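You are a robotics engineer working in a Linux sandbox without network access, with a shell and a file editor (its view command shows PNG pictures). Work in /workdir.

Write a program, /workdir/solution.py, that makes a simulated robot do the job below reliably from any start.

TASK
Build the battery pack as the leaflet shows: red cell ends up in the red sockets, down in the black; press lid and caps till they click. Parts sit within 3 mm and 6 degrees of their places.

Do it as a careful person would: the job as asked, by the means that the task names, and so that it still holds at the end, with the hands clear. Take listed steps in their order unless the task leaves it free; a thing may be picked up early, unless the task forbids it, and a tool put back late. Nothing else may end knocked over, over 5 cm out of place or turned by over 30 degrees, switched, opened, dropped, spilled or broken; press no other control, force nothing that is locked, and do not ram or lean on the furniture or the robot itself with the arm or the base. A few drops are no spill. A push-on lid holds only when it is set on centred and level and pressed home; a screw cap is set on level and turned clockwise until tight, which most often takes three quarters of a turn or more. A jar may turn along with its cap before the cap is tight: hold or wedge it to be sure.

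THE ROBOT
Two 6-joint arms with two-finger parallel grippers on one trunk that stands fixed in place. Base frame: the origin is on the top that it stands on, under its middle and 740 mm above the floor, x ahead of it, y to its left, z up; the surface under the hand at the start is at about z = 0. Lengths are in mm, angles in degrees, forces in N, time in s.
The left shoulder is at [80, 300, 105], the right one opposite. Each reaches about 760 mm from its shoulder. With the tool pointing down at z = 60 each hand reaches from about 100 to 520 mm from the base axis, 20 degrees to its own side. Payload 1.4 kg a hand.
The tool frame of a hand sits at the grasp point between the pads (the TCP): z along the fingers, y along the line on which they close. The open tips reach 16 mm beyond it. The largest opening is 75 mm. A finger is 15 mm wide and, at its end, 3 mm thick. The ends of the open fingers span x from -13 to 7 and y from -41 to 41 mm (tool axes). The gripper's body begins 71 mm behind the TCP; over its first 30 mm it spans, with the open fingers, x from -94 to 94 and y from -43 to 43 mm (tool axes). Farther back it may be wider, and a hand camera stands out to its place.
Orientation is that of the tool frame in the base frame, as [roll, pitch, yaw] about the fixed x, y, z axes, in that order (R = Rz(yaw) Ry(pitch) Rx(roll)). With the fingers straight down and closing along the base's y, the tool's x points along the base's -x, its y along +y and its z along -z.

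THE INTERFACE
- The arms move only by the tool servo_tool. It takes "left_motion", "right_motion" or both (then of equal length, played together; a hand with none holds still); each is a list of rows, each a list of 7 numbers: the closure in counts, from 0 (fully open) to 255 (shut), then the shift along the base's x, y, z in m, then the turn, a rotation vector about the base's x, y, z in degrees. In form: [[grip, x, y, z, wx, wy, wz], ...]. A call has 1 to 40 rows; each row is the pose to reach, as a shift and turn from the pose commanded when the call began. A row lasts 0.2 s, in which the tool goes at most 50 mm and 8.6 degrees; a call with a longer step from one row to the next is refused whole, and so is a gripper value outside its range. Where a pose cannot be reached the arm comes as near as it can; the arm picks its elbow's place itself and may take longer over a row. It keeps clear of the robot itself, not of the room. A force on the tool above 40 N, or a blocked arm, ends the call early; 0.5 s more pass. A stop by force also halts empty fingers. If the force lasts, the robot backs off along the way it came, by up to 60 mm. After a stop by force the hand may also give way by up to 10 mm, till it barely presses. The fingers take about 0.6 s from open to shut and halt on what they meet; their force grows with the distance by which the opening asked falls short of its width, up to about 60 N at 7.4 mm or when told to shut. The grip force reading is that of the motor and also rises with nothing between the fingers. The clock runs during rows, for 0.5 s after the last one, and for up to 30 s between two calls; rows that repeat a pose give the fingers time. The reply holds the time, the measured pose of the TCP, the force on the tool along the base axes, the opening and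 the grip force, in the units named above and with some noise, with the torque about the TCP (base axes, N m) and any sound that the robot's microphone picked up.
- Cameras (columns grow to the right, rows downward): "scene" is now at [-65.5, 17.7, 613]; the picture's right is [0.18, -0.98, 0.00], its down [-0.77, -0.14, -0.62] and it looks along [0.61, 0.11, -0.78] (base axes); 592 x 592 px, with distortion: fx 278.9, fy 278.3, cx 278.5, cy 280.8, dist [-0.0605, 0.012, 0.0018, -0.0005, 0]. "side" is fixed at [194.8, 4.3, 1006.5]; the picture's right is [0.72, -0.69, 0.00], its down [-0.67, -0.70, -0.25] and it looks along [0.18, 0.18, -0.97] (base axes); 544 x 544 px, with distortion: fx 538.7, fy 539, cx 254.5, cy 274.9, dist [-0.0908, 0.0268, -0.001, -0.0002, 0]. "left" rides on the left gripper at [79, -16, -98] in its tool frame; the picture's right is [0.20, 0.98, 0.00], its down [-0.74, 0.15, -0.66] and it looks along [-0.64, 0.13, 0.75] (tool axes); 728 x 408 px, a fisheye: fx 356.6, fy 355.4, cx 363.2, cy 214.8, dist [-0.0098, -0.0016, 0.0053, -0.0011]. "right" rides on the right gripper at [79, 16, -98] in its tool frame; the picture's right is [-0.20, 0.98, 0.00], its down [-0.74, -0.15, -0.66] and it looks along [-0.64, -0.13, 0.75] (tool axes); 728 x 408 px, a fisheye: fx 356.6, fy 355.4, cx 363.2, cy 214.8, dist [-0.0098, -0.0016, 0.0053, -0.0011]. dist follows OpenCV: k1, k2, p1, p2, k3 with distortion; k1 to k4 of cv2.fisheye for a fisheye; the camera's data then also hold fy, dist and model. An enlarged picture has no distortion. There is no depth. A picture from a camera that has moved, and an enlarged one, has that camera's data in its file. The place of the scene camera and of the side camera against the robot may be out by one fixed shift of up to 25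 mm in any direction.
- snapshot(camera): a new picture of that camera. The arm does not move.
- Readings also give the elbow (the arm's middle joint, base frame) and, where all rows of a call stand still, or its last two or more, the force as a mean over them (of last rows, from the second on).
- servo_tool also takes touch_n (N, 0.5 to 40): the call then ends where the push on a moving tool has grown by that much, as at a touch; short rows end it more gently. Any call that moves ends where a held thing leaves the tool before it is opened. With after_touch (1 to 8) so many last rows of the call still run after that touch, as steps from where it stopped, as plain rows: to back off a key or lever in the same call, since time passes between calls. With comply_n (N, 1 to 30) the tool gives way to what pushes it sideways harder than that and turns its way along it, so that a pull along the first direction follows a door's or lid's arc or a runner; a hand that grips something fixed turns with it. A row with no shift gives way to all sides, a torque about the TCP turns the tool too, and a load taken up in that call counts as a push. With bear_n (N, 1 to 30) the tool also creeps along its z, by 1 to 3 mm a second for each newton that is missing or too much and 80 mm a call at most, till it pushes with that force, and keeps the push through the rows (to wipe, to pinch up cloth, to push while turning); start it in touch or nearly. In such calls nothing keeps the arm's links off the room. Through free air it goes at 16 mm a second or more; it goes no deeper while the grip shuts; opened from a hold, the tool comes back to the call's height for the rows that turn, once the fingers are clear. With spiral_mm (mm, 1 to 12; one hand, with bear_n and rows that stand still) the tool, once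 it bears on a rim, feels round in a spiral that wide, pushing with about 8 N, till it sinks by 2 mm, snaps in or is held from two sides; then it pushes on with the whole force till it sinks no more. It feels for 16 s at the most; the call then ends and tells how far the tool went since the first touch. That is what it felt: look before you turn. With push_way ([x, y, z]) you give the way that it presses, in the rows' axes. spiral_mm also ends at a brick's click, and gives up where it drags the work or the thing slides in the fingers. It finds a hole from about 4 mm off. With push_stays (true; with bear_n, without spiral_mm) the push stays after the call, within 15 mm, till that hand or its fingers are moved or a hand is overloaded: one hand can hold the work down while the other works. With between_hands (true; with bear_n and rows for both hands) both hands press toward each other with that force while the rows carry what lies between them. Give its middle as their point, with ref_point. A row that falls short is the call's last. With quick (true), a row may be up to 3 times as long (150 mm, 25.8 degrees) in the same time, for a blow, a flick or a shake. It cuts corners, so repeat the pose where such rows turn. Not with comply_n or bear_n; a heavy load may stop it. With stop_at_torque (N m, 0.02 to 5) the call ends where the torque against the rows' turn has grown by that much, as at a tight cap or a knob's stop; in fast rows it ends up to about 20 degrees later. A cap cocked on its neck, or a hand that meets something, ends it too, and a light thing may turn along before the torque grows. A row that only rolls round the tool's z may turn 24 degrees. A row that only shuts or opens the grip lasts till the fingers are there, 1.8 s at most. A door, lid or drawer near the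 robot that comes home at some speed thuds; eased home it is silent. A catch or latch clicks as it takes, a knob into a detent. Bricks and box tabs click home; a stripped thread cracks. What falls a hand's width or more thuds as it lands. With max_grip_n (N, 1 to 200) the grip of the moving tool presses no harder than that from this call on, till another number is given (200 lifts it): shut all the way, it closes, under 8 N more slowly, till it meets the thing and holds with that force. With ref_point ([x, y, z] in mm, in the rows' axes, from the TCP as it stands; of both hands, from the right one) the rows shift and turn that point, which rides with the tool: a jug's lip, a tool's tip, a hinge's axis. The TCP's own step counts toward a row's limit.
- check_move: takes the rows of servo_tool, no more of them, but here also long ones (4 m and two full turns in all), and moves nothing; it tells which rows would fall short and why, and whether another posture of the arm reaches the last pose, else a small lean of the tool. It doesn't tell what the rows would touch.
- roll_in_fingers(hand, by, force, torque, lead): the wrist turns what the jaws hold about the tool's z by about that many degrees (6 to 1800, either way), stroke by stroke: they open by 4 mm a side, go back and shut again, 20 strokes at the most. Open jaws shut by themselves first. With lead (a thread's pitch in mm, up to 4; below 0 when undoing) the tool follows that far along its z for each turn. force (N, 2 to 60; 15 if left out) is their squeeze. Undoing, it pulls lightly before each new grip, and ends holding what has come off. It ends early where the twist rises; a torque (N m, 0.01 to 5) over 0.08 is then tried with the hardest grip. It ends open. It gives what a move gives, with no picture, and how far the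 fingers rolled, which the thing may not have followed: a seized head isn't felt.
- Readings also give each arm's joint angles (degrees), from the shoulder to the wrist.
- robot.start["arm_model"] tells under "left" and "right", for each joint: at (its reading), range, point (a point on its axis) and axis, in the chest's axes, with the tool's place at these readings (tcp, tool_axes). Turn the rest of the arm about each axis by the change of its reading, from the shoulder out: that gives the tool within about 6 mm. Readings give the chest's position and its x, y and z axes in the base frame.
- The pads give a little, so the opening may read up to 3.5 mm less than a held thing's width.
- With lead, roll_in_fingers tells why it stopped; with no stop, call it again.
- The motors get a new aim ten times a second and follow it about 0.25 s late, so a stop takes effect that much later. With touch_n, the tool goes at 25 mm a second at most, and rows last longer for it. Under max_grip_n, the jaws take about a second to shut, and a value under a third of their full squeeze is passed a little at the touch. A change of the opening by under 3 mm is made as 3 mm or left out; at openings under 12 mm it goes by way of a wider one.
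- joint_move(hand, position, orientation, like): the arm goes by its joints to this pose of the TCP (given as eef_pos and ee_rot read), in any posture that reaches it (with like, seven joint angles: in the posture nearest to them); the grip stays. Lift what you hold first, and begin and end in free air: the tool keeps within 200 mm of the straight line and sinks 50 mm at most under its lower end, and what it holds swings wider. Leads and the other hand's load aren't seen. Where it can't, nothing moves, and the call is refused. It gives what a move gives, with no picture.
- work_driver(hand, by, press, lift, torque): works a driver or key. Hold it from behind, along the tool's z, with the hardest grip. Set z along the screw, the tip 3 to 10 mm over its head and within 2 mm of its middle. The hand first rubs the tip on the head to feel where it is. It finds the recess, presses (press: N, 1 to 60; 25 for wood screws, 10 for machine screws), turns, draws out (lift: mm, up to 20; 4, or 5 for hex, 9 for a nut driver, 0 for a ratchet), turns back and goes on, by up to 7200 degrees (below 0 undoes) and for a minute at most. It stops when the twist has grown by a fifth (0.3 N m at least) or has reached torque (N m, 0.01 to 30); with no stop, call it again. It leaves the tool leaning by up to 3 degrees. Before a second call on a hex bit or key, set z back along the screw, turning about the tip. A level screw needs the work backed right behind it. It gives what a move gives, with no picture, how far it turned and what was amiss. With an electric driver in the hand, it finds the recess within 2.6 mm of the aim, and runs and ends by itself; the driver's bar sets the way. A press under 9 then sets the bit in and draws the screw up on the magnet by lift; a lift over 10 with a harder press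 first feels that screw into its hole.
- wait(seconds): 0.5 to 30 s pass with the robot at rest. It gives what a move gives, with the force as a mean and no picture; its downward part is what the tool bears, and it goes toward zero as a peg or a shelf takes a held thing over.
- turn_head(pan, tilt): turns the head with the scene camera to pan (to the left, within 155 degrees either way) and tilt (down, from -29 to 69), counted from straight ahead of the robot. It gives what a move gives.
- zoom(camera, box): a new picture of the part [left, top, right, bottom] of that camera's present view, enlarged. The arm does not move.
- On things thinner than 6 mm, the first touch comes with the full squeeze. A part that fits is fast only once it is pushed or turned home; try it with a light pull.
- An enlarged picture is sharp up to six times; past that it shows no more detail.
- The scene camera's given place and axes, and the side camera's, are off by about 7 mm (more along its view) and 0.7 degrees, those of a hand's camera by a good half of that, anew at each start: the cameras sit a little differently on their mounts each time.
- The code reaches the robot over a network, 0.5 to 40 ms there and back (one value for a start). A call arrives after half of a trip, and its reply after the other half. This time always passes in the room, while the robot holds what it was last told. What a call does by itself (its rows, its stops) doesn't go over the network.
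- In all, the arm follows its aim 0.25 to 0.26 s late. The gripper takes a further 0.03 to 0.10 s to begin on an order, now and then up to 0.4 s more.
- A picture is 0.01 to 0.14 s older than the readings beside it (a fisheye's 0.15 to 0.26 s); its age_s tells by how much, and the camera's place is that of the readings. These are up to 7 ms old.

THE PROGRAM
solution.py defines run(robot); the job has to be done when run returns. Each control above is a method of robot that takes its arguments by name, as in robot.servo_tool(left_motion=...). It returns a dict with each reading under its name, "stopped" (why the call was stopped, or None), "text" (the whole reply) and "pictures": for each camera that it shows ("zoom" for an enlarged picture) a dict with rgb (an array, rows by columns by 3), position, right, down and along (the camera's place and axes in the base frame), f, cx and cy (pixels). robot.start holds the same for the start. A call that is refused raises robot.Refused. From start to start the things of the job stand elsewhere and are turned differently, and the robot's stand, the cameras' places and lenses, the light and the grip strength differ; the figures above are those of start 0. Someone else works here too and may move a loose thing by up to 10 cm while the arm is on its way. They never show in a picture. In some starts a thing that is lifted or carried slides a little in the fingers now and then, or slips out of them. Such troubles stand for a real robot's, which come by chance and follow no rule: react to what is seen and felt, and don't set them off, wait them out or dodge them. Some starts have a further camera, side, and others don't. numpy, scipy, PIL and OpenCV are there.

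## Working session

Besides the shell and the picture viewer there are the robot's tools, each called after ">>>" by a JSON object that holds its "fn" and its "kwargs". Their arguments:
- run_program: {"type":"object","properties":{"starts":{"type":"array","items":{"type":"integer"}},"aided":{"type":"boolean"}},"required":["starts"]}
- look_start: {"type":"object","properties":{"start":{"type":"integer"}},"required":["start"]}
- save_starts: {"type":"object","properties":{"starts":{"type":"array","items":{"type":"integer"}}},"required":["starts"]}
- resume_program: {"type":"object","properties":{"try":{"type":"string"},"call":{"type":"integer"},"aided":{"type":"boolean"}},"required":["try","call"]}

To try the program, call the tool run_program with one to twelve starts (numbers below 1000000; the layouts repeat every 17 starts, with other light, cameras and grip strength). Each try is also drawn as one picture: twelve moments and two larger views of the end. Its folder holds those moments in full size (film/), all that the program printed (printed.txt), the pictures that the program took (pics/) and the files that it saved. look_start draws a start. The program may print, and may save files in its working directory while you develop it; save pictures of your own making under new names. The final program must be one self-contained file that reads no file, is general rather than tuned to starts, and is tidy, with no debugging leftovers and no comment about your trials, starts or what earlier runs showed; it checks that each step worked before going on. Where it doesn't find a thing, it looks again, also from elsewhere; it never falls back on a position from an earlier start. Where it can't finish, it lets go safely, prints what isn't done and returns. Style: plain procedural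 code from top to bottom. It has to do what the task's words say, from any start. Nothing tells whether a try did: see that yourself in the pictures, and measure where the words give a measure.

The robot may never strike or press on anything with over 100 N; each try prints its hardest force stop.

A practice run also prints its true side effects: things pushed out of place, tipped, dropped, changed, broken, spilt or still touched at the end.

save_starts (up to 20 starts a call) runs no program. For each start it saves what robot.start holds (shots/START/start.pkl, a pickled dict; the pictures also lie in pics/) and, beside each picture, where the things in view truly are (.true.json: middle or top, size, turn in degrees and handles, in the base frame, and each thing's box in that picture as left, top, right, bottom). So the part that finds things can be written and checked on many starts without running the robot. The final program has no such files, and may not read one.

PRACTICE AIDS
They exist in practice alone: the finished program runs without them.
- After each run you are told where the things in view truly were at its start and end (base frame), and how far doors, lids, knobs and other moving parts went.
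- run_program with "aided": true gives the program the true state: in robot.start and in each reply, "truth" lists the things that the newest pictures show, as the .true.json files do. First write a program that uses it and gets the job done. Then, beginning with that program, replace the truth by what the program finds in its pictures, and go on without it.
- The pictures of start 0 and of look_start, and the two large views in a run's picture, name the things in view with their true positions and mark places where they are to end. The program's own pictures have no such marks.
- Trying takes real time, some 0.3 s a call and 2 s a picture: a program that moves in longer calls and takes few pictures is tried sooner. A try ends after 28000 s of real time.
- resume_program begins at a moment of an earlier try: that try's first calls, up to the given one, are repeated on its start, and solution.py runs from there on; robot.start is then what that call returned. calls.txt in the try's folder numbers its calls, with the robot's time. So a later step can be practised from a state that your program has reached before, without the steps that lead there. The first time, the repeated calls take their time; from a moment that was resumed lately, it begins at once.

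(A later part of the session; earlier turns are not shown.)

```bash
cd /workdir/dev; cat p9_move.py pA_watch.py
```

```text
# ---------------------------------------------------------------- moving the arms

ROBOT = {}
FOLDED = np.array([0.0, -20.0, 78.0, 75.0, 0.0, 0.0])
GRIP_FORCE = 30.0
GIVE = np.array([0.14, 0.14, 0.14, 3.0, 3.0, 3.0])  # degrees for each N m


def call(control, **arguments):
    reply = getattr(ROBOT["robot"], control)(**arguments)
    if "left_eef_pos" in reply:
        NOW.update(reply)
        NOW["clicks"] += any(sound in str(reply.get("heard")) for sound in ("snap", "click"))
        for hand in HANDS:
            note_pose(hand, pose_of(hand, reply))
    return reply


def counts(opening):
    return float(np.clip(255 * (1 - opening / 75), 0, 255))


def posture_of(hand):
    return backward(hand, ARMS[hand]["read"])[0]


def drive(hand, reads, step=35.0, still=2, **options):
    """Sends a hand through poses, given as they will read. Gives the reply of the last call."""
    arm = ARMS[hand]
    way = [arm["aim"]]
    for T in reads:
        distance, degrees = gap(way[-1], T)
        n = int(max(distance / step, degrees / 6.5)) + 1
        way += [blend(way[-1], T, (i + 1) / n) for i in range(n)]
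    way += [way[-1]] * still
    for first in range(0, len(way) - 1, 25):
        A, part, before = way[first], way[first + 1:first + 26], arm["read"]
        rows = [[arm["grip"], *map(float, np.r_[(T[:3, 3] - A[:3, 3]) / 1000, rotvec(T[:3, :3] @ A[:3, :3].T)])] for T in part]
        reply = call("servo_tool", **{hand + "_motion": rows}, **options)
        passed = [before] + [T for T in part if not reply["stopped"] and min(gap(T, E)[0] for E in (A, part[-1])) > 3] + [arm["read"]]
        for turned in np.diff(backward(hand, np.array(passed))[0], axis=0):
            arm["lash"] = np.clip(arm["lash"] + np.where(np.abs(turned) > 0.04, turned / 0.15, 0), -1, 1)
        if reply["stopped"]:
            break
    arm["aim"] = arm["read"] if reply["stopped"] else way[-1]
    trace("drive", hand, "rows", len(way) - 1, "off", untwist(arm["read"] @ inv(way[-1]))[3:], arm["read"][:3, 3] - way[-1][:3, 3], "F", force_on(hand), "w", NOW[hand + "_grip_width"], options or "", reply["stopped"] or "", reply.get("heard", ""))
    return reply


def trim(hand):
    """In free air: takes most of what the tool falls short of its aim as lasting, so that the next move makes up for it."""
    arm = ARMS[hand]
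    arm["aim"] = blend(arm["aim"], arm["read"], np.clip(gap(arm["aim"], arm["read"])[0] / 3, 0.5, 0.9))


def force_on(hand):
    return np.array(NOW[hand + "_ft_force"], float)


def glide(hand, *poses, **options):
    """Moves the tool straight through true poses. Tells whether it got to the last without a stop."""
    return not drive(hand, [reading_for(hand, T) for T in poses], **options)["stopped"]


def settle(hand, T, within=0.5):
    """Brings the tool to a true pose and makes up for where it falls short. Tells whether it met nothing."""
    for _ in range(4):
        distance, degrees = gap(tool_of(hand), T)
        if distance < within and degrees < within:
            break
        trim(hand)
        if not glide(hand, T, step=15.0) or np.linalg.norm(force_on(hand)) > 16:
            return False
    return True


def bearing(hand, T, force):
    """The aim at which the soft joints make the fingertips, held up at the true pose T, bear straight down with a force."""
    read = reading_for(hand, T)
    q = backward(hand, read)[0]
    J, push = joint_axes(hand, q)[0], -force * EZ
    torque = (np.degrees(J[:3]).T @ push + J[3:].T @ np.cross(apply(read, [0, 0, 16]), push)) / 1000
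    return forward(hand, q + GIVE * torque)


def set_jaws(hand, opening):
    """Opens the jaws so far, or with 0 shuts them on what is between them."""
    ARMS[hand]["grip"] = counts(opening)
    drive(hand, [], still=5 if opening else 8, max_grip_n=GRIP_FORCE)


def jaws_of(hand):
    return max(NOW[hand + "_grip_width"], 0.0)


def swing_to(hand, way):
    """Moves an arm through postures."""
    length = resampled(way, 2)[1]
    return not drive(hand, forward(hand, resampled(way, int(length / 2.2) + 3)[0][1:]))["stopped"]


def travel(hand, posture):
    """Takes an arm to a posture by a clear way; the other arm is parked first."""
    other = HANDS[1 - HANDS.index(hand)]
    if not ARMS[other]["parked"] and not park(other):
        return False
    ARMS[hand]["parked"] = False
    way = route(hand, posture, jaws_of(hand))
    return way is not None and swing_to(hand, way)


def park(hand):
    if not ARMS[hand]["parked"]:
        way = route(hand, ARMS[hand]["park"], jaws_of(hand))
        ARMS[hand]["parked"] = way is not None and swing_to(hand, way)
    return ARMS[hand]["parked"]


def fold_arms():
    """Draws both hands up and back, out of the head's view."""
    for hand in HANDS:
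        here = posture_of(hand)
        ARMS[hand]["park"] = FOLDED + here * [1, 0, 0, 0, 0, 0]
        ARMS[hand]["parked"] = swing_to(hand, np.array([here, ARMS[hand]["park"]]))


def spread_arms():
    """Parks each arm swung outward, as far as there is room for it."""
    for hand in HANDS:
        here = posture_of(hand)
        for swing in (50, 35, 20):
            goal = FOLDED + [-SIGN[hand] * swing, 0, 0, 0, 0, 0]
            if clearance(hand, np.linspace(here, goal, 12), hand_balls(hand, 75), obstacles(hand))[0].min() > 50:
                ARMS[hand].update(park=goal, parked=swing_to(hand, np.array([here, goal])))
                break


def over(hand, T, opening, rises):
    """The first pose, back along the tool and up from T, that is in reach and has a clear straight way down to T."""
    balls, solids = loaded_balls(hand, opening), obstacles(hand)
    best, most = T, -np.inf
    for back, up in rises:
        high = shift(0, 0, up) @ T @ shift(0, 0, -back)
        Q, room = postures(hand, np.array([blend(T, high, t) for t in (0.25, 0.5, 0.75, 1)]))
        clear = np.min(clearance(hand, Q, balls, solids, 20.0)[0] - [0, 3, 7, 12])
        if room.min() > 1 and clear > most + 1:
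            best, most = high, min(clear, 1)
    return best


# ---------------------------------------------------------------- taking pictures and keeping track of things

MOVED, SLID = variances(8, 8, 0, 0, 0, 8), variances([2.5] * 3, [4] * 3)
BENCH = np.array([4.9, 0.06, 0.24, 0.6, 0.12, 0.14])
WHITES = dict(scene=[], left=[], right=[])
MEMORY = {}
NEAR_VIEW, FAR_VIEW = np.array([0.0, -5, 95, 80, 0, 0]), np.array([0.0, 25, 62, 75, 0, 0])


def bench_colour(pic):
    """The commonest colour where a picture should show the bench top."""
    C, (h, w) = eye_of(pic), pic["rgb"].shape[:2]
    px = np.mgrid[8:w:14, 8:h:14].reshape(2, -1).T
    px = px[in_picture(pic, px)]
    d = rays(pic, px) @ C[:3, :3].T
    depth, paint = cast(whole_scene(), C[:3, 3], d)[:2]
    ground = C[:3, 3] + d * depth[:, None]
    c = tints(cv2.blur(pic["rgb"], (3, 3))[px[:, 1], px[:, 0]])
    weight = (paint == PAINT["table"]) * (np.linalg.norm(ground[:, :2] - [330, 0], axis=1) < 600) * (1 + 9 * BARE[bench_cells(ground)])
    weight = (weight + 0.02) * (np.exp(-0.5 * np.sum(((c - BENCH[:3]) / BENCH[3:]) ** 2, 1)) + 1e-9)
    close = np.exp(-0.5 * np.sum(((c[:, None] - c[::3]) / [0.12, 0.025, 0.035]) ** 2, -1)) * weight[:, None]
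    best = close[:, close.sum(0).argmax()]
    return best @ c / best.sum()


def picture(camera, box=None):
    if box is None:
        pic = call("snapshot", camera=camera)["pictures"][camera]
    else:
        pic = call("zoom", camera=camera, box=[int(v) for v in box])["pictures"]["zoom"]
    pic = dict(pic, camera=camera, step=4 if camera in HANDS else 2 if box is None else 3)
    if camera in HANDS:
        note_pose(camera, camera_pose(pic) @ inv(ARMS[camera]["mount"]))
    if box is None:
        WHITES[camera].append(bench_colour(pic))
        MEMORY[camera] = dict(pic)
    develop(pic, np.median(WHITES[camera], 0))
    trace("picture", camera, box, pic["white"], pic=pic)
    return pic


def forget(thing):
    """Drops a thing from what is believed. What sits on the holder is kept aside till that is found again."""
    trace("forget", thing["name"], place_of(thing)[:3, 3])
    ASIDE.extend(t for t in THINGS if t["on"] == thing["name"] and t["seat"])
    THINGS[:] = [t for t in THINGS if t is not thing and t["on"] != thing["name"]]


def check_ends(pic, thing, T):
    """Weighs which end of a lying cap is the open one, by its outline and by the dark of its bore, and turns it if need be."""
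    scene, C, number, snug = whole_scene(), eye_of(pic), number_of(thing), []
    eye = apply(inv(T), C[:3, 3])
    for R in (UP, OVER):
        scene[number] = (SHAPES[thing["kind"]], T @ R)
        seen = fit(pic, C, scene, [number], T @ R, variances([1.5] * 3, 4, 4, 0), search=False)
        outline = seen and seen["edges"]["outside"] == PAINT["table"]
        if seen is None or outline.sum() < 15 or np.linalg.norm(eye) > pic["f"] / 1.2:
            return
        snug.append(np.mean((seen["found"] * np.exp(-(seen["left"] / 0.5) ** 2))[outline]))
    thing["sense"] = 0.7 * thing["sense"] + snug[0] - snug[1]
    if abs(unit(eye)[2]) > 0.4:
        rim, bore = (np.median(sample(pic["colours"], project(pic, apply(inv(C) @ T, at_height(circle(0, 0, r), 11 * np.sign(eye[2])))))[:, 0])
                     for r in (6.2, 2))
        thing["sense"] -= np.sign(eye[2]) * np.clip(rim - bore - 0.15, -0.1, 0.1)
    trace("  capsense", thing["name"], round(snug[0] - snug[1], 2), round(thing["sense"], 2))
    if thing["sense"] < 0:
        thing.update(T=thing["T"] @ OVER, sense=-thing["sense"])


def check_slots(pic, lid):
    """The lid's slots are all alike and may have been matched one off: tries it a slot farther either way."""
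    poses, shares = [lid["T"] @ shift(x, 0, 0) for x in (0, -8, 8)], [0.03, 0, 0]
    for i, T in enumerate(poses):
        lid["T"] = T
        seen = examine(pic, lid)
        shares[i] += seen["share"] if seen and abs(seen["twist"][0]) < 2 else 0
    trace("  slots", np.round(shares, 2))
    lid["T"] = poses[np.argmax(shares)]


def sight(pic, thing):
    """Corrects the belief by a thing in a picture. True if it is there, False if it isn't, None if the picture can't tell."""
    seen = examine(pic, thing)
    if seen is None or seen["count"] < 15:
        return None
    spread = seen["spread"]
    if (seen["share"] < 0.55 or seen["surprise"] > 20) and not (thing["seat"] and not thing["failures"]):
        before = BELIEF["cov"].copy()
        loosen(thing, MOVED if thing["on"] is None else SLID)
        again = examine(pic, thing)
        trace("  again", thing["name"], round(seen["share"], 2), round(seen["surprise"]), again and (round(again["share"], 2), again["twist"]))
        if again and again["share"] > max(0.5, seen["share"] + (0.15 if seen["surprise"] <= 20 else -0.05)):
            seen = again
        else:
            BELIEF["cov"] = before
    trace("  sight", thing["name"], "share %.2f count %d surprise %.0f spread %.1f" % (seen["share"], seen["count"], seen["surprise"], spread), seen["twist"])
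    if seen["share"] < 0.4:
        return False if spread < 8 and absent(pic, thing) else None
    absorb(seen)
    if thing["kind"] in CAPS and thing["on"] is None and abs(seen["T"][2, 2]) < 0.5:
        check_ends(pic, thing, seen["T"])
    if thing["kind"] == "lid" and not thing["seat"]:
        check_slots(pic, thing)
    return True


def review(pic, wanted=(), most=6):
    """Fits the wanted things and the largest others that a picture shows; what is plainly gone is forgotten."""
    view, ranked = inv(eye_of(pic)), []
    for thing in THINGS:
        form = SHAPES[thing["kind"]]
        P = apply(view @ place_of(thing), form["middle"])
        size = form["radius"] * pic["f"] / np.linalg.norm(P)
        if thing["name"] in wanted or (P[2] > 0 and size > 14 and in_picture(pic, project(pic, P)) and thing["kind"] != "leaflet"
                                       and not (thing["seat"] and thing["kind"] == "cell")):
            ranked.append((size, thing))
    verdicts = {}
    for _, thing in sorted(ranked, key=lambda entry: -entry[0]):
        if thing["name"] in wanted or sum(v is not None for v in verdicts.values()) < most:
            verdicts[thing["name"]] = sight(pic, thing)
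    for name, verdict in list(verdicts.items())[:-1]:
        if verdict is False or (verdict is None and name in wanted):
            verdicts[name] = sight(pic, named(name))
    for name, verdict in verdicts.items():
        if verdict is False and named(name) and named(name)["on"] is None:
            forget(named(name))
    return verdicts


def absent(pic, thing):
    """Whether the picture lacks the thing's colours where they should show."""
    scene, C, skin = whole_scene(), eye_of(pic), SKINS[thing["kind"]]
    P = apply(place_of(thing), skin["points"])
    px = project(pic, apply(inv(C), P))
    _, paint, body, _ = cast(scene, C[:3, 3], unit(P - C[:3, 3]))
    k = (body == number_of(thing)) & (paint != PAINT["any"]) & in_picture(pic, px)
    share = np.mean(likeness(sample(pic["colours"], px[k]), paint[k]) > 0.1) if k.mean() > 0.3 else 1.0
    trace("  absent?", thing["name"], round(share, 2))
    return share < 0.4


def look(hand, *names):
    """Takes a picture with a hand's camera. Tells what it shows of the named things."""
    pic = picture(hand)
    fingers = examine(pic, hand)
    trace("  fingers", fingers and ("share %.2f count %d surprise %.0f" % (fingers["share"], fingers["count"], fingers["surprise"]), fingers["twist"]))
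    if fingers and fingers["share"] > 0.4 and not held_by(hand):
        absorb(fingers)
    verdicts = review(pic, names)
    find_in(pic, list(KIT)[1:])
    trace("looked", view=pic)
    return verdicts


def look_from_head(point, radius, *names):
    """Takes an enlarged picture of what is round a point with the head's camera."""
    for turned in (False, True):
        wide = MEMORY.get("scene") or picture("scene")
        P = apply(inv(eye_of(wide)), point)
        px, half = project(wide, P), np.clip(1.15 * radius * wide["f"] / np.linalg.norm(P), 50, 130)
        if turned or (P[2] > 0 and in_picture(wide, px, half)):
            break
        way = point - eye_of(wide)[:3, 3]
        turn_head(np.degrees(np.arctan2(point[1], point[0] + 100)), np.clip(90 - angle(way, -EZ), 30, 68))
    px = np.clip(px, half, np.array(wide["rgb"].shape[1::-1]) - half)
    pic = picture("scene", np.r_[px - half, px + half])
    verdicts = review(pic, names, 4)
    trace("looked", view=pic)
    return verdicts


def turn_head(pan, tilt):
    if np.abs(np.subtract(NOW["head pan, tilt"], (pan, tilt))).max() > 2:
        call("turn_head", pan=float(np.clip(pan, -150, 150)), tilt=float(tilt))
        MEMORY.pop("scene", None)


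def zoom_boxes(pic, votes):
    """Parts of a wide picture that together show all on the bench that may be a lacking thing."""
    paints = [PAINT[MAIN_PAINT[kind]] for kind in list(KIT)[1:] if lacking(kind) > 0]
    odd = (votes["votes"][..., paints].max(-1, initial=0) > 0.3).ravel()
    ground = on_level(pic, eye_of(pic), votes["px"], 10)
    odd &= within_work(ground) & (bench_room(ground) > 0)
    px, distance = votes["px"][odd], np.linalg.norm(ground[odd] - eye_of(pic)[:3, 3], axis=1)
    boxes, size = [], np.array(pic["rgb"].shape[1::-1])
    while len(px) > 1 and len(boxes) < 14:
        half = np.clip(150 * pic["f"] / distance, 50, 75)
        near = np.abs(px[::3, None] - px).max(-1) < 0.65 * half[::3, None]
        best = near.sum(1).argmax()
        if near[best].sum() < 2:
            break
        h = half[::3][best]
        middle = np.clip((px[near[best]].min(0) + px[near[best]].max(0)) / 2, h, size - h)
        boxes.append(np.r_[middle - h, middle + h])
        px, distance = px[~near[best]], distance[~near[best]]
    return boxes


def scan():
    """Looks over what the head now faces: first the whole, then enlarged parts."""
    wide = picture("scene")
    review(wide, most=30)
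    find_in(wide, ["leaflet"], 0.25)
    note_bare(votes_of(wide))
    find_in(wide, ["holder", "rack", "lid", "stand"])
    near = []
    for box in zoom_boxes(wide, votes_of(wide)):
        if any(lacking(kind) for kind in list(KIT)[1:]):
            near.append(picture("scene", box))
            review(near[-1], most=30)
            find_in(near[-1], list(KIT)[1:])
    for pic in near:
        find_in(pic, list(KIT)[1:], 0.3)
        trace("looked", view=pic)
    trace("looked", view=wide)


def peek(hand, posture, swings):
    """Looks with a hand's camera from high over the bench, at the first of the swings at which there is room."""
    for swing in swings:
        q = posture + [swing, 0, 0, 0, 0, 0]
        if clearance(hand, q[None], loaded_balls(hand, 75), obstacles(hand))[0][0] > 45 and travel(hand, q):
            return look(hand)


def get_bearings():
    """Each hand looks at the work from two sides, which shows where that hand truly is."""
    for hand in HANDS:
        way = np.mean([thing["T"][:3, 3] for thing in THINGS if thing["on"] is None], 0) - FOOT[hand]
        for posture, aside in ((NEAR_VIEW, -12), (FAR_VIEW + [0, 0, 0, 0, 12, 30], 12)):
            peek(hand, posture, np.degrees(np.arctan2(way[1], way[0])) + aside + np.array([0, 15, -15, 30, -30, 45, -45]))


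def all_found():
    return not any(lacking(kind) for kind in KIT)


def scan_round():
    """Looks for all that is lacking with the head, also to both sides."""
    for hand in HANDS:
        park(hand)
    pan, tilt = ROBOT["head"]
    for turned in (0, 45, -45):
        if not turned or not all_found():
            turn_head(pan + turned, tilt)
            scan()
    trace("survey", {kind: lacking(kind) for kind in KIT if lacking(kind)}, state=True)


def peek_round():
    """Looks for all that is lacking with the hands, all round each arm's foot."""
    for posture in (NEAR_VIEW, FAR_VIEW):
        for hand in sorted(HANDS, key=lambda hand: np.linalg.norm(np.mean([t["T"][:3, 3] for t in THINGS], 0) - FOOT[hand])):
            for swing in (75, 40, 5, -30, -65):
                if not all_found():
                    peek(hand, posture, -SIGN[hand] * swing + np.array([0, 10, -10]))
    trace("peeked", {kind: lacking(kind) for kind in KIT if lacking(kind)}, state=True)
```

```bash
cd /workdir/dev; cat pB_job.py
```

```text
# ---------------------------------------------------------------- taking up, setting down, pressing and shoving

RISES = ((60, 0), (40, 30), (0, 60), (0, 40), (30, 0), (0, 20))
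FEELING = ((0, 0), (0, 0), (1.3, 0), (-1.3, 0), (0, 1.3), (0, -1.3), (1.6, 1.6), (-1.6, -1.6), (1.6, -1.6), (-1.6, 1.6))
CLICKING = ("lid",) + CAPS


def spoken(thing):
    return thing["kind"].replace("_", " ")


def known(*things):
    return all(named(thing["name"]) is thing for thing in things)


def lift_of(thing):
    """How far a thing has to rise to be free of where it stands."""
    low = apply(place_of(thing), SHAPES[thing["kind"]]["points"])[:, 2].min()
    return 12.0 if low < 2.5 else 30.0 if thing["kind"] == "cell" else 24.0


def workable(hand, T, opening, lift, thing):
    """Whether a planned tool pose still does, now that the places are known better."""
    solids = obstacles(hand, (thing["name"],))
    return np.isfinite(ease(hand, T[None], lift, 0.8) + tightness(hand, T[None], opening, lift, solids, -0.2))[0]


def withdraw(hand):
    """Takes the empty hand back from where it worked."""
    near = tool_of(hand) @ shift(0, 0, -30)
    return glide(hand, near, over(hand, near, jaws_of(hand), ((40, 30),) + RISES), step=20.0)


def approach(hand, thing, tool, opening, lift, short=0.0):
    """Takes the hand, looking again and again, to a tool pose at a thing, or so far short above it.
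    Gives that pose as it then stands, or None if the hand did not get there."""
    name, grasp = thing["name"], inv(place_of(thing)) @ tool

    def aim(back):
        return shift(0, 0, short) @ place_of(thing) @ grasp @ shift(0, 0, -back)

    if abs(jaws_of(hand) - opening) > 1.5:
        set_jaws(hand, opening)
    high, sightings = over(hand, aim(30), opening, RISES), 0
    if not travel(hand, postures(hand, high)[0]):
        trace("not travelled", name)
        return None
    for back in (None, 30, 16):
        arrived = back is None or (glide(hand, aim(back), step=20.0) and np.linalg.norm(force_on(hand)) < 16)
        sightings += bool(arrived and look(hand, name)[name])
        if not sightings and known(thing):
            sightings += bool(look_from_head(place_of(thing)[:3, 3], 60, name)[name])
        distance, degrees = gap(aim(0), tool) if known(thing) else (np.inf, 0)
        if not (arrived and sightings and distance < 40 and degrees < 25 and workable(hand, place_of(thing) @ grasp, opening, lift, thing)):
            trace("not seen or not workable", name, arrived, sightings, distance, degrees, state=True)
            thing["unseen"] = thing.get("unseen", 0) + (not sightings)
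            if back:
                glide(hand, high)
            return None
    trace("before touching", name, state=True)
    if settle(hand, aim(16), 0.8) and glide(hand, aim(0), step=5.0, touch_n=20.0):
        return place_of(thing) @ grasp
    withdraw(hand)
    return None


def take_up(move):
    """Grips a thing and lifts it. Tells whether it is in the hand."""
    hand, thing, grasp, lift = move["hand"], move["thing"], move["grasp"], move["start"]["lift"]
    opening = move["width"] + PICK_PLAY
    thing["T"] = inv(frame_of(thing["on"])) @ move["at"]
    if approach(hand, thing, move["at"] @ grasp, opening, lift) is None:
        return False
    set_jaws(hand, 0)
    if not -4.5 < jaws_of(hand) - move["width"] < 2:
        trace("bad width", jaws_of(hand), move["width"])
        set_jaws(hand, opening)
        withdraw(hand)
        loosen(thing, MOVED)
        return False
    note_grip(hand, thing, move["width"], grasp)
    return glide(hand, shift(0, 0, lift) @ tool_of(hand), step=10.0) and still_held(hand)


def note_grip(hand, thing, width, grasp):
    """The pads centre and square what they grip, and may shift it a little along themselves."""
    hand_over(thing, hand)
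    thing.update(seat=None, width=width)
    H = np.eye(len(BELIEF["cov"]))[BELIEF["rows"][thing["name"]]]
    loosen(thing, variances(0.3, 4, 0.3, 5, 0.7, 5))
    axis = thing["T"][:3, :3] @ grasp[:3, 1]
    middle = apply(thing["T"], apply(grasp, [0, 0, PAD_END]))
    H = inv(lever(shift(*middle))) @ lever(shift(*thing["T"][:3, 3])) @ H
    info = np.diag([0, 1 / 0.2 ** 2, 0, 1 / 0.5 ** 2, 0, 1 / 0.5 ** 2])
    correct(H, info, info @ np.r_[0, -middle[1], 0, np.degrees(np.cross(axis, EY))])


def still_held(hand):
    thing = held_by(hand)
    if thing and jaws_of(hand) < thing["width"] - 6:
        print("The %s slipped out of the %s hand." % (spoken(thing), hand))
        forget(thing)
    return held_by(hand) is not None


def lower(hand, aim, sink):
    """Lowers the held thing from just over its place. Tells whether it got all the way in."""
    up = max(sink - 6.0, -2.0)
    while True:
        arrived = glide(hand, shift(0, 0, up) @ aim, step=4.0, touch_n=22.0)
        left = tool_of(hand)[2, 3] - aim[2, 3]
        trace("lower", round(up, 1), "left", round(left, 1), force_on(hand))
        if not arrived or up < -5 or (up < 0 and left < 1.5) or left - up > (4 if force_on(hand)[2] > 10 else 6):
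            return left < (2.5 if sink else 6.0)
        up = -1.5 if left < sink - 4 and up > 0 else up - 4


def line_up(hand, thing, base, height, aim, thorough):
    """Looks at the held thing and at what it goes on, from a height over its place. Tells whether both are where they should be."""
    things = [t for t in (thing, base) if t]
    names = [t["name"] for t in things]
    if height is not None and not (settle(hand, aim(height)) and still_held(hand)):
        return False
    loosen(thing, variances([0.15] * 3, [0.25] * 3))
    verdicts = look(hand, *names)
    if height is not None and base and known(base) and (thorough or not all(verdicts[name] for name in names)):
        look_from_head(place_of(thing)[:3, 3], 40 + SHAPES[thing["kind"]]["radius"], *names)
    if verdicts[names[0]] is False:
        loosen(thing, SLID)
    return known(*things) and verdicts[names[0]] is not False


def set_down(move):
    """Puts the held thing in its place, lets go and draws back. Tells whether it sits there."""
    hand, goal, thing = move["hand"], move["goal"], move["thing"]
    base, sink, clicks = named(goal.get("base")), goal["sink"], NOW["clicks"]
    local, opening = inv(frame_of(goal.get("base"))) @ move["to"], thing["width"] + goal["play"]

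    def aim(up=0.0):
        return shift(0, 0, up) @ frame_of(goal.get("base")) @ local @ inv(thing["T"])

    def ready(height):
        thorough = thing["kind"] not in ("cell", "bridge") or height == sink + 3
        return line_up(hand, thing, base, height, aim, thorough) and workable(hand, aim(), opening, goal["lift"], thing)

    high = over(hand, aim(goal["lift"]), jaws_of(hand), ((0, 40), (0, 25), (25, 10), (0, 12)))
    if not (travel(hand, postures(hand, high)[0]) and still_held(hand) and ready(None)):
        trace("not ready high", thing["name"], state=True)
        return False
    placed = False
    for x, y in (FEELING if base else FEELING[:2]) if ready(goal["lift"]) else ():
        if not ready(sink + 3) or not settle(hand, shift(x, y, 0) @ aim(sink + 3)):
            break
        trace("before lowering", thing["name"], np.sqrt(np.diag(doubt(thing["name"], goal.get("base"), place_of(thing)))), state=True)
        placed = lower(hand, shift(x, y, 0) @ aim(), sink) and still_held(hand)
        if placed or not glide(hand, aim(sink + 3), step=6.0):
            break
        loosen(thing, variances([0.6] * 3, [1.5] * 3))
    if not placed:
        trace("not placed", thing["name"], state=True)
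        glide(hand, shift(0, 0, goal["lift"]) @ tool_of(hand), high, step=10.0)
        return False
    hand_over(thing, goal.get("base"))
    enlist(thing["name"], variances([0.7] * 3, [1.5] * 3))
    thing.update(T=local, clicked=NOW["clicks"] > clicks)
    drive(hand, [blend(ARMS[hand]["read"], ARMS[hand]["aim"], 0.25)], still=0)
    set_jaws(hand, opening)
    withdraw(hand)
    return sits(hand, thing, base, local, goal.get("seat"))


def sits(hand, thing, base, local, seat):
    """Checks by eye that a thing that was let go is where it was put, and only then counts its seat as filled."""
    names, middle = [t["name"] for t in (thing, base) if t], SHAPES[thing["kind"]]["middle"]
    for attempt in range(3):
        verdict = (look_from_head(place_of(thing)[:3, 3], 90, *names) if attempt == 1 else look(hand, *names))[names[0]]
        if not known(thing):
            return False
        distance = np.linalg.norm(apply(thing["T"], middle) - apply(local, middle))
        degrees = angle(thing["T"][:3, 2], local[:3, 2]) if thing["kind"] in ROUND else gap(thing["T"], local)[1]
        trace("after release", thing["name"], verdict, round(distance, 1), round(degrees, 1), state=True)
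        if not seat or (verdict and distance < 2.8 and degrees < 5.5):
            break
    if verdict is False:
        forget(thing)
    elif seat and (distance < 3.5 and degrees < 7):
        thing["seat"] = seat
    elif seat:
        hand_over(thing, None)
    return thing["seat"] == seat and known(thing)


def press(thing):
    """Presses a seated thing with the shut fingertips, ever harder, till it clicks. Tells whether it did."""
    hand, tool = plan_press(thing) or (None, None)
    tool = hand and approach(hand, thing, tool, 0.0, 8, 4.0)
    if tool is None:
        return False
    clicks = NOW["clicks"]
    glide(hand, tool, step=2.0)
    for force in (12, 20, 28, 36, 44, 54):
        stopped = drive(hand, [bearing(hand, tool, force)], step=4.0)["stopped"]
        trace("pressing", force, force_on(hand), tool_of(hand)[:3, 3] - tool[:3, 3], NOW["clicks"] - clicks, state=True)
        if stopped or NOW["clicks"] > clicks:
            break
    thing["clicked"] = NOW["clicks"] > clicks
    glide(hand, tool, shift(0, 0, 8) @ tool, step=8.0)
    withdraw(hand)
    look(hand, thing["name"], "holder")
    return thing["clicked"]


def shove(move):
    """Slides a thing over the bench, and looks for it anew. Tells whether the hand made the whole stroke."""
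    hand, thing, opening, slide = move["hand"], move["thing"], move["opening"], move["slide"]
    tool = approach(hand, thing, move["tool"], opening, 8, 0.0 if opening else 5.0)
    if tool is None:
        return False
    way = [shift(*share * slide) @ tool for share in np.linspace(0, 1, int(np.linalg.norm(slide) / 12) + 1)]
    if opening:
        set_jaws(hand, 0)
        done = glide(hand, *[shift(0, 0, 2) @ T for T in way], way[-1], step=10.0)
        set_jaws(hand, opening)
    else:
        for T in way:
            done = not drive(hand, [bearing(hand, T, 9.0)], step=6.0, still=0)["stopped"] and tool_of(hand)[2, 3] > T[2, 3] - 5
            trace("dragging", tool_of(hand)[:3, 3] - T[:3, 3], thing["name"], state=True)
            if not done:
                break
        glide(hand, shift(0, 0, max(T[2, 3] - tool_of(hand)[2, 3], 0) + 8) @ tool_of(hand), step=8.0)
    withdraw(hand)
    forget(thing)
    look(hand)
    trace("after shove", thing["name"], state=True)
    return done


# ---------------------------------------------------------------- the job

def open_seats():
    """The empty places of the first step that isn't done."""
    for step in SEATS:
        seats = [seat for seat in step if not any(thing["seat"] == seat["name"] for thing in THINGS + ASIDE)]
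        if seats:
            return seats
    return []


def unclicked():
    return [thing for thing in THINGS + ASIDE if thing["seat"] and thing["kind"] in CLICKING and not thing["clicked"]]


def in_hand():
    return next((thing for thing in THINGS if thing["on"] in HANDS), None)


def start_at(thing):
    return station(thing["kind"], place_of(thing), lift_of(thing), PICK_PLAY, 2.0 * thing["failures"], thing=thing)


def plan_aside(thing):
    """The move that sets a held thing down on the bench."""
    return plan(thing["kind"], [start_at(thing)], [stop for stop in stopovers(thing) if "base" not in stop])


def best_move(things, seats):
    """The best move toward setting one of these things, all of one kind, in one of the places, the far ones first."""
    holder, held, kind = place_of(named("holder")), in_hand(), things[0]["kind"]
    starts = [start_at(thing) for thing in things]
    foot = FOOT[held["on"] if held else min(HANDS, key=lambda hand: np.linalg.norm(FOOT[hand] - holder[:3, 3]))]
    away = np.array([np.linalg.norm((holder @ seat["T"])[:3, 3] - foot) for seat in seats])
    goals = [station(kind, holder @ seat["T"], seat["sink"] + 8, DROP_PLAY, cost, seat=seat["name"], sink=seat["sink"], base="holder")
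             for seat, cost in zip(seats, np.minimum((away.max() - away) / 15, 3))]
    move = plan(kind, starts, goals)
    if move is None or move["cost"] > 14:
        move = cheapest(plan(kind, [start], goals, stopovers(start["thing"])) for start in starts)
    if held:
        return move or plan_aside(held)
    if move is None or move["thing"]["failures"] > 2:
        return cheapest(plan_shove(thing) for thing in ([move["thing"]] if move else things)) or move
    return move


def next_move(seats):
    held, kinds = in_hand(), [seat["kind"] for seat in seats]
    if held and (held["failures"] > 2 or held["kind"] not in kinds):
        return plan_aside(held)
    loose = [held] if held else [t for t in THINGS if t["kind"] in kinds and not t["seat"]]
    for kind in dict.fromkeys(t["kind"] for t in sorted(loose, key=lambda t: (t["failures"] > 4, kinds.index(t["kind"])))):
        move = best_move([t for t in loose if t["kind"] == kind], [seat for seat in seats if seat["kind"] == kind])
        if move:
            return move
    return None


def carry_out(move):
    thing = move["thing"]
    trace("MOVE", move["hand"], thing["name"], thing["on"], place_of(thing)[:3, 3], *(("slide", move["slide"], "tilt", round(angle(-EZ, move["tool"][:3, 2]))) if "slide" in move else ("->", move["goal"].get("seat") or move["goal"].get("base"), move["to"][:3, 3], "tilt", round(angle(-EZ, (move["at"] @ move["grasp"])[:3, 2])), round(angle(-EZ, (move["to"] @ move["grasp"])[:3, 2])), "grasp", move["grasp"][:3, 3])))
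    worked = shove(move) if "slide" in move else set_down(move) if thing["on"] in HANDS else take_up(move)
    if not worked and in_hand():
        drive(move["hand"], [], still=4)
        still_held(move["hand"])
    thing["failures"] = 0 if worked else thing["failures"] + 1
    if thing.get("unseen", 0) > 1 and known(thing) and thing["on"] is None:
        GHOSTS.append((thing["kind"], thing["T"][:3, 3]))
        forget(thing)


def search():
    scan_round()
    peek_round()


def work():
    """Goes on step by step till all is done, or till nothing has come of many tries."""
    tries, missed, done = 0, sum(map(lacking, KIT)), 0
    while (open_seats() or unclicked()) and tries < 24:
        trace("state", keep=True)
        if sum(map(lacking, KIT)) > missed and not in_hand() or not named("holder"):
            search()
            missed, tries = sum(map(lacking, KIT)), tries + 2
        elif unclicked():
            thing = unclicked()[0]
            trace("MOVE press", thing["name"])
            thing["failures"] = 0 if press(thing) else thing["failures"] + 1
            if thing["failures"] > 2 and known(thing):
                thing.update(seat=None, failures=0)
        else:
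            move = next_move(open_seats())
            if move:
                carry_out(move)
            else:
                search()
                tries += 6
        missed, filled = min(missed, sum(map(lacking, KIT))), sum(bool(t["seat"]) + t["clicked"] for t in THINGS + ASIDE)
        tries, done = 0 if filled > done else tries + 1, max(done, filled)


def finish():
    """Lets go of what is still held, takes the hands away and tells how things stand."""
    for _ in range(2):
        move = in_hand() and plan_aside(in_hand())
        if move:
            set_down(move)
    if in_hand():
        hand = in_hand()["on"]
        glide(hand, shift(0, 0, -tool_of(hand)[2, 3]) @ tool_of(hand), step=5.0, touch_n=14.0)
        forget(in_hand())
        set_jaws(hand, 75)
        withdraw(hand)
    for hand in HANDS:
        park(hand)
    filled = [thing["seat"] for thing in THINGS + ASIDE]
    undone = [seat["name"] for step in SEATS for seat in step if seat["name"] not in filled]
    undone += ["click of the " + spoken(thing) for thing in unclicked()]
    print("Not done: " + "; ".join(undone) + "." if undone else "The pack is built.")


def run(robot):
    ROBOT.update(robot=robot, head=robot.start["head pan, tilt"])
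    begin(robot.start)
    fold_arms()
    find_in(picture("scene"), ["leaflet"], 0.25)
    spread_arms()
    scan_round()
    get_bearings()
    peek_round()
    work()
    finish()
```

```bash
cd /workdir/dev; cat ev.sh tr.sh show.py t14.py t20.py; ./tr.sh 024_start54 676 706 "" 200 | cut -c1-220
```

```text
#!/bin/bash
# ev.sh run : the notable events of a try
for d in ../runs/$1*/; do echo "== $(basename $d) $(tail -2 $d/printed.txt | tr '\n' ' ' | cut -c1-200)"; grep -E "\] (not |bad width|forget|survey \{'|peeked \{'|MOVE.*slide|MOVE.*-> (None|stand).* tilt|after release.*(None|False))|pressing.* 1$|pressing 54|slipped" $d/trace.txt | grep -vE "MOVE (left|right) [a-z_]+( [0-9])? (left|right) " | sed -E 's/np.float64//g; s/array//g; s/ +/ /g; s/\[ /[/g; s/ \]/]/g; s/([0-9])\.[0-9]+/\1/g; s/ grasp.*//; s/not seen or not workable/NSW/' | cut -c1-${2:-110}; done
#!/bin/bash
# tr.sh run from to [grep pattern] [width]
f=$(ls -d ../runs/$1*/ | head -1)trace.txt
awk -v a=$2 -v b=$3 '/^\[/{n=substr($1,2)+0} n>=a && n<=b' $f | grep -E "${4:-.}" | sed -E 's/np.float64//g; s/array//g; s/ +/ /g; s/\[ /[/g; s/ \]/]/g' | cut -c1-${5:-190}
# show.py run n1[:x0,y0,x1,y1] ... : draws the belief on logged pictures (S scale, N columns, RAW=1 no overlay)
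from dl import *
if os.path.exists('/tmp/a.png'): os.remove('/tmp/a.png')
d=rundir(sys.argv[1]); s=float(os.environ.get('S',1)); ims=[]
_,log,V=pickle.load(open(d+'/log.pkl','rb'))[:3]
for a in sys.argv[2:]:
    n=int(a.split(':')[0]); n=min([i+1 for i,(c,k,r) in enumerate(log) if r['pictures'] and i+1>=n])
    if os.environ.get('RAW') or n not in V: im=cv2.resize(gamma(logpic(d,n)),None,fx=s,fy=s,interpolation=cv2.INTER_CUBIC)
    else:
        pic,C,scene,names=load_view(d,n,V); im=None
        for i in range(len(names)+2): im=overlay(pic,C,scene,[i],s=s,im=im)
    if ':' in a:
        x0,y0,x1,y1=[int(s*int(v)) for v in a.split(':')[1].split(',')]; im=im[y0:y1,x0:x1].copy()
    cv2.putText(im,str(n),(4,14),0,0.5,(255,255,0)); ims.append(im)
save('/tmp/a.png',grid(ims,int(os.environ.get('N',2))))
# offline: plan the whole job on surveyed layouts
from sim import *
import time
starts=[int(a) for a in sys.argv[1:]]
if len(starts)<2: TRACE[0]=sys.stdout
for s in starts:
    layout(s); t0=time.time(); out=[]; skip=set(); n=0
    for step in SEATS:
        todo=list(step)
        while todo:
            t1=time.time(); m=next_move(todo); n+=1
            if m is None or n>6:
                k=todo[0]['kind']; bad=[t for t in THINGS if t['kind']==k and not t['seat']]
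                out.append(f'{k}:FAIL{[t["T"][:2,3].round() for t in bad]}'); x=todo.pop(0); n=0
                if bad: THINGS[:]=[t for t in THINGS if t is not bad[0]]
                continue
            t=m['thing']; t['T']=m['to'] if 'to' in m else shift(*m['slide'])@t['T']; m.setdefault('goal',{}); m['way']=f"slide{m['slide'][:2].round()}t{angle(-EZ,m['tool'][:3,2]):.0f}" if 'slide' in m else ''; slow=f"<{time.time()-t1:.0f}s>" if time.time()-t1>8 else ''
            if 'seat' in m['goal']:
                t['seat']=m['goal']['seat']; todo=[x for x in todo if x['name']!=t['seat']]; n=0
                if t['kind'] in CLICKING: p=plan_press(t); slow+='/NOPRESS' if not p else f'/{p[0][0]}{angle(-EZ,p[1][:3,2]):.0f}'
                out.append(f"{t['kind'][:3]}{m['hand'][0].upper()}{m['cost']:.0f}{slow}")
            else: out.append(f"({m.get('way','')}{m['hand'][0].upper()}{m['cost']:.0f}{m['goal'].get('base','')}{slow})")
    print(s,round(time.time()-t0),' '.join(out),flush=True)
# which board grasps work where
from sim import *
import time
restore(rundir(sys.argv[1]),int(sys.argv[2]))
kind=sys.argv[3] if len(sys.argv)>3 else 'board'
t=[t for t in THINGS if t['kind']==kind and not t['seat']][0]; G=GRASPS[kind]
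def feas(s,hand):
    E=ease(hand,(s['poses'][:,None]@G['T']).reshape(-1,4,4),s['lift']).reshape(-1,len(G['T']))
    tw,c=np.nonzero(np.isfinite(E)); sol=obstacles(hand,(t['name'],)); out=np.full(E.shape,np.inf)
    for w in np.unique(G['width']):
        k=G['width'][c]==w
        if k.any(): out[tw[k],c[k]]=E[tw[k],c[k]]+tightness(hand,s['poses'][tw[k]]@G['T'][c[k]],w+s['play'],s['lift'],sol)
    return E.min(0),out.min(0)
def desc(cost):
    o=[]
    for w in np.unique(G['width']):
        for side in (1,-1):
            k=np.isfinite(cost)&(G['width']==w)&(np.sign(np.cross(G['T'][:,:3,0],G['T'][:,:3,2])@(np.array([0,1,0]) if w!=14 else np.array([1,0,0])))==side)
            a=np.round(np.degrees(np.arctan2(G['T'][k,0,2],-G['T'][k,2,2]))).astype(int)
            if len(a): o.append(f"w{w:.0f}s{side}:"+','.join(f"{x}({cost[k][a==x].min():.0f})" for x in np.unique(a)))
    return ' '.join(o)
holder=place_of(named('holder')); seat=[s for st in SEATS for s in st if s['kind']==kind][0]
sts=dict(start=start_at(t),seat=station(kind,holder@seat['T'],seat['sink']+8,DROP_PLAY))
so=stopovers(t)
if kind=='board': sts['stand']=so.pop()
print(t['T'][:3,3],len(G['T']),len(so))
for h in HANDS:
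    print(h,ERROR[h][6:12])
    for n,s in sts.items():
        e,c=feas(s,h); print('  ',n,'ease',desc(e)[:0],'| free',desc(c))
    print('   stop',desc(np.min([feas(s,h)[1] for s in so[::int(os.environ.get('K',1))]],0)))
if os.environ.get('H'):
    h=os.environ['H']; s=sts[os.environ.get('AT','seat')]
    for tw,P in enumerate(s['poses']):
        for g in G['T'][(G['width']==44)]:
            a=round(np.degrees(np.arctan2(g[0,2],-g[2,2]))); p=apply(g,[0,0,PAD_END])
            if abs(a)>60 or a%10 or abs(p[0]-1.5)>.1 or abs(p[2]-48)>.1: continue
            T=(P@g)[None]; q,room=postures(h,T); r2=postures(h,shift(0,0,s['lift'])@T)[1]; r3=postures(h,T@shift(0,0,-30))[1]
            b=hand_balls(h,50); F=frames_at(h,q); pts=carried(F[:,3],b)
            dd={x['name']:round(float(distances(pts,b[:,3],packed([part]),30.)[0]),1) for part,x in zip(whole_scene(),THINGS) if x is not t}
            print(tw,a,q[0].round(),room.round(1),r2.round(1),r3.round(1),clearance(h,q,b,obstacles(h,(t['name'],)),30.)[0].round(1),min(dd,key=dd.get),min(dd.values()))
[676] picture left None [4.99 0.04 0.21]
[676] fingers ('share 0.73 count 170 surprise 0', ([-0.03, 0.04, -0.01, -0.02, -0.03, 0.07]))
[676] sight holder share 0.75 count 22 surprise 0 spread 0.6 [0.03 -0.14 -0.03 -0.01 0. -0.01]
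[676] sight bridge 2 share 0.70 count 34 surprise 1 spread 0.6 [-0.22 0.13 0.6 -0.08 -0.06 -0.01]
[676] sight rack share 0.91 count 42 surprise 0 spread 1.0 [0.31 0.06 -0.38 0.01 0. 0.04]
[677] picture scene [188.37 135.41 288.37 235.41] [4.9 0.06 0.21]
[677] sight holder share 0.96 count 202 surprise 0 spread 0.8 [0.03 -0.02 -0.01 0.04 0.02 -0.01]
[677] sight lid share 0.90 count 199 surprise 1 spread 1.1 [0.5 -0.37 -0.75 0.05 -0.1 0.05]
[677] sight rack share 0.81 count 152 surprise 1 spread 1.8 [0.97 0.2 -0.61 -0.04 0.08 0.04]
[677] sight bridge 4 share 0.95 count 34 surprise 1 spread 2.6 [-1.42 0.78 1.69 -0.06 -0.15 -0.]
[678] drive left rows 3 off [-0.09 0.1 -0.02] [-0.41 0.05 -0.49] F [-0.7 -0.3 -1.] w 17.2 
[679] drive left rows 3 off [-0.09 0.11 -0.01] [-0.44 0.03 -0.52] F [-1. -0.4 -1.1] w 17.2 
[680] drive left rows 3 off [-0.13 -0.03 -0.02] [-0.34 0.03 -0.42] F [0.2 0.3 -0.8] w 17.2 
[681] drive left rows 3 off [0.23 -0.05 -0.2] [0.16 -0.37 0.38] F [8.8 -0.7 0.7] w 17.2 
[681] before lowering black_cap [0.67 0.39 0.75 0.67 1.03 0.66]
 TRUTH 
[682] drive left rows 5 off [0.32 -0.26 0.05] [0.47 0.66 1.1] F [0.7 0. 1.4] w 17.2 {'touch_n': 22.0} 
[682] lower 3.0 left 4.0 [0.7 0. 1.4]
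[683] drive left rows 4 off [0.32 -0.23 -0.04] [0.44 0.46 1.88] F [0.3 0.4 1.6] w 17.2 {'touch_n': 22.0} 
[683] lower -1.5 left 0.5 [0.3 0.4 1.6]
[684] drive left rows 1 off [0.08 -0.06 0.09] [0.21 0.41 0.87] F [-2.4 -0.2 -0.6] w 17.2 
[685] drive left rows 5 off [0.04 -0.19 -0.02] [0.41 0.11 0.97] F [-3.5 0.5 0.1] w 24.1 {'max_grip_n': 30.0} 
[686] drive left rows 7 off [0.01 -0.01 -0.] [0.62 -0.26 0.42] F [-5.3 0.6 -2.1] w 24.1 
[687] picture left None [4.99 0.04 0.21]
[687] fingers ('share 0.73 count 283 surprise 0', ([-0.03, 0.02, 0.01, 0. , -0.02, 0.03]))
[687] sight holder share 0.73 count 38 surprise 1 spread 1.0 [0.43 0.26 -0.22 0.02 -0.04 -0.02]
[687] sight rack share 0.93 count 82 surprise 2 spread 1.3 [1.09 0.5 -1.08 -0.01 0.06 0.13]
[687] sight bridge 2 share 0.89 count 39 surprise 0 spread 0.9 [0.15 -0.05 0.02 -0.07 -0.01 0.11]
[687] after release black_cap None 0.0 0.0
 TRUTH 
[688] picture scene [188.38 139.75 288.38 239.75] [4.9 0.06 0.21]
[688] sight holder share 0.95 count 204 surprise 0 spread 0.8 [-0.03 -0.01 -0.2 0.04 0.02 -0.02]
[688] sight lid share 0.91 count 216 surprise 2 spread 1.1 [0.54 -0.44 -0.86 0.04 -0.08 0.04]
[688] sight rack share 0.81 count 186 surprise 2 spread 1.8 [1.02 0.28 -0.93 0.01 0.13 0.08]
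[688] sight bridge 4 share 0.90 count 47 surprise 2 spread 2.6 [-1.89 0.92 2.25 0.01 0.08 0.11]
[688] after release black_cap None 0.0 0.0
 TRUTH 
[689] picture left None [4.99 0.04 0.21]
[689] fingers ('share 0.75 count 286 surprise 0', ([-0.03, 0.02, 0.01, 0. , -0.03, 0.04]))
[689] sight holder share 0.73 count 38 surprise 0 spread 0.6 [0.07 0.09 -0.06 0.01 -0.01 -0.01]
[689] sight rack share 0.91 count 82 surprise 1 spread 1.1 [0.8 0.27 -0.62 -0. -0. 0.08]
[689] sight bridge 2 share 0.89 count 38 surprise 1 spread 0.8 [0.12 -0.06 0.07 -0. -0.02 0.19]
[689] after release black_cap None 0.0 0.0
 TRUTH 
[689] MOVE press black_cap
[690] drive left rows 8 off [0.06 -0.1 -0.] [-0.38 -0.46 -0.28] F [3.3 0.3 0.5] w 0.0 {'max_grip_n': 30.0} 
[690] route left attempts 0 faults 0 ends [6.82 24.26]
[691] drive left rows 6 off [0.48 -0.02 -0.] [0.2 0.08 -0.44] F [-0.8 -0.3 -1.4] w 0.0 
[692] picture left None [4.99 0.04 0.21]
[692] fingers ('share 0.52 count 152 surprise 130', ([-2.66, 0.68, 1.01, -0.03, 0.08, 0.14]))
[692] sight rack share 0.61 count 115 surprise 2 spread 1.4 [-0.38 -0.92 -0.23 -0.13 0.08 -0.05]
[692] sight bridge 2 share 0.92 count 34 surprise 1 spread 1.0 [-0.27 0.25 0.27 -0.03 -0.05 0.15]
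[693] picture scene [188.38 139.76 288.38 239.76] [4.9 0.06 0.21]
[693] sight holder share 0.95 count 205 surprise 0 spread 0.8 [0.01 -0.03 -0.11 0.03 0.02 -0.01]
[693] sight lid share 0.90 count 199 surprise 1 spread 1.1 [0.48 -0.4 -0.76 0.02 -0.05 0.04]
[693] sight rack share 0.88 count 162 surprise 2 spread 1.8 [1.5 0.36 -1.33 -0. 0.13 0.05]
[693] sight bridge 4 share 0.90 count 47 surprise 2 spread 2.6 [-1.72 0.84 2.04 0.08 0.03 0.13]
[693] not seen or not workable black_cap True 0 4.004888870230258 0.003153956380840803
 TRUTH 
[693] MOVE press black_cap
[693] route left attempts 0 faults 1 ends [23.92 24.4]
[694] drive left rows 5 off [0.53 -0.36 -0.09] [0.26 0.22 0.32] F [-4.6 -1.2 -2.3] w 0.0 
[695] picture left None [5. 0.04 0.21]
[695] fingers ('share 0.57 count 151 surprise 124', ([-2.58, 0.72, 0.92, -0.09, 0.09, 0.14]))
[695] sight rack share 0.59 count 106 surprise 0 spread 1.2 [0.41 0.06 -0.2 0.03 0.05 -0.01]
[695] sight bridge 2 share 0.92 count 37 surprise 1 spread 0.9 [-0.23 0.19 0.48 -0.01 0.01 0.26]
[696] picture scene [188.38 139.77 288.38 239.77] [4.9 0.06 0.21]
[696] sight holder share 0.95 count 199 surprise 0 spread 0.8 [-0.02 -0.03 -0.13 0.04 0.02 -0.02]
[696] sight lid share 0.89 count 203 surprise 1 spread 1.1 [0.48 -0.37 -0.73 0.02 -0.06 0.03]
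[696] sight rack share 0.93 count 132 surprise 2 spread 1.8 [1.15 0.31 -1.15 -0.03 0.03 0.05]
[696] sight bridge 4 share 0.91 count 48 surprise 1 spread 2.6 [-1.53 0.78 1.8 -0.01 -0.01 0.03]
[696] not seen or not workable black_cap True 0 4.0053831436650515 0.004657444938521377
 TRUTH 
[696] MOVE press black_cap
[696] route left attempts 1 faults 0 ends [24.76 24.27]
[698] drive left rows 26 off [0.56 -0.22 -0.43] [-0.88 0.94 1.17] F [-1.8 0.6 0.8] w 0.0 
[699] picture left None [5. 0.04 0.21]
[699] fingers ('share 0.52 count 149 surprise 133', ([-2.71, 0.6 , 1.05, 0.02, 0.07, 0.13]))
[699] sight rack share 0.67 count 136 surprise 3 spread 1.4 [0.18 -0.89 -0.62 -0.1 0.17 -0.05]
[699] sight bridge 2 share 0.88 count 38 surprise 4 spread 1.0 [-0.63 -0.3 0.8 -0.03 -0.02 0.4]
[700] picture scene [188.39 139.77 288.39 239.77] [4.9 0.06 0.21]
[700] sight holder share 0.94 count 209 surprise 0 spread 0.8 [-0.01 -0.03 -0.13 0.04 0.02 -0.02]
[700] sight lid share 0.90 count 205 surprise 1 spread 1.1 [0.65 -0.39 -0.9 0.03 -0.07 0.02]
[700] sight rack share 0.84 count 175 surprise 2 spread 1.8 [1.26 0.33 -1.1 -0.02 0.12 0.07]
[700] sight bridge 4 share 0.91 count 48 surprise 1 spread 2.6 [-1.63 0.82 1.97 0.03 0.01 0.08]
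[700] not seen or not workable black_cap True 0 4.0053621549604355 0.005163188981313626
 TRUTH 
[700] plan black_cap rounds 7 moves 1 cost 2.8 [1.3, 1.5]
[700] MOVE left black_cap holder [469.32 251.5 36.9] -> black cap at (-107, 18) [469.32 251.5 36.9] tilt 5 5 grasp [-0.87 0. 12.96]
[701] drive left rows 5 off [0.21 -0.29 -0.04] [0.12 0.34 0.47] F [1. -0.1 -0.7] w 28.1 {'max_grip_n': 30.0} 
[701] route left attempts 1 faults 0 ends [22.41 7.68]
[703] drive left rows 26 off [0.31 -0.32 -0.16] [0.58 1.2 0.71] F [-4.4 0.8 -1.4] w 28.1 
[704] picture left None [5. 0.04 0.21]
[704] fingers ('share 0.80 count 293 surprise 0', ([-0.04, 0.03, 0.02, -0.02, -0.03, -0.01]))
[704] sight rack share 0.77 count 135 surprise 1 spread 1.6 [0.17 0.62 -0.71 0.03 0.16 0.02]
[704] sight bridge 2 share 0.97 count 34 surprise 0 spread 1.0 [-0.08 0.13 0.29 0.01 0.03 -0.06]
[705] picture scene [188.39 139.77 288.39 239.77] [4.9 0.06 0.21]
[705] sight holder share 0.95 count 196 surprise 0 spread 0.8 [-0.02 -0.03 -0.1 0.04 0.03 -0.01]
[705] sight lid share 0.88 count 196 surprise 1 spread 1.1 [0.47 -0.34 -0.68 0.01 -0.06 0.04]
[705] sight rack share 0.72 count 185 surprise 1 spread 1.8 [0.5 0.14 -0.39 -0.06 0.14 0.07]
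[705] sight bridge 4 share 0.90 count 47 surprise 1 spread 2.6 [-1.67 0.85 2.06 0.05 0.04 0.13]
[705] not seen or not workable black_cap True 0 0.008007675404719146 0.001541131827061846
 TRUTH 
[705] plan black_cap rounds 7 moves 1 cost 4.8 [3.4, 1.5]
[705] MOVE left black_cap holder [469.32 251.5 36.9] -> black cap at (-107, 18) [469.32 251.5 36.9] tilt 5 5 grasp [-0.87 0. 12.96]
[705] route left attempts 0 faults 1 ends [8.17 7.67]
[706] drive left rows 4 off [0.42 -0.17 -0.25] [0.05 0.69 -0.43] F [4.2 -0.7 1.5] w 28.1 
```

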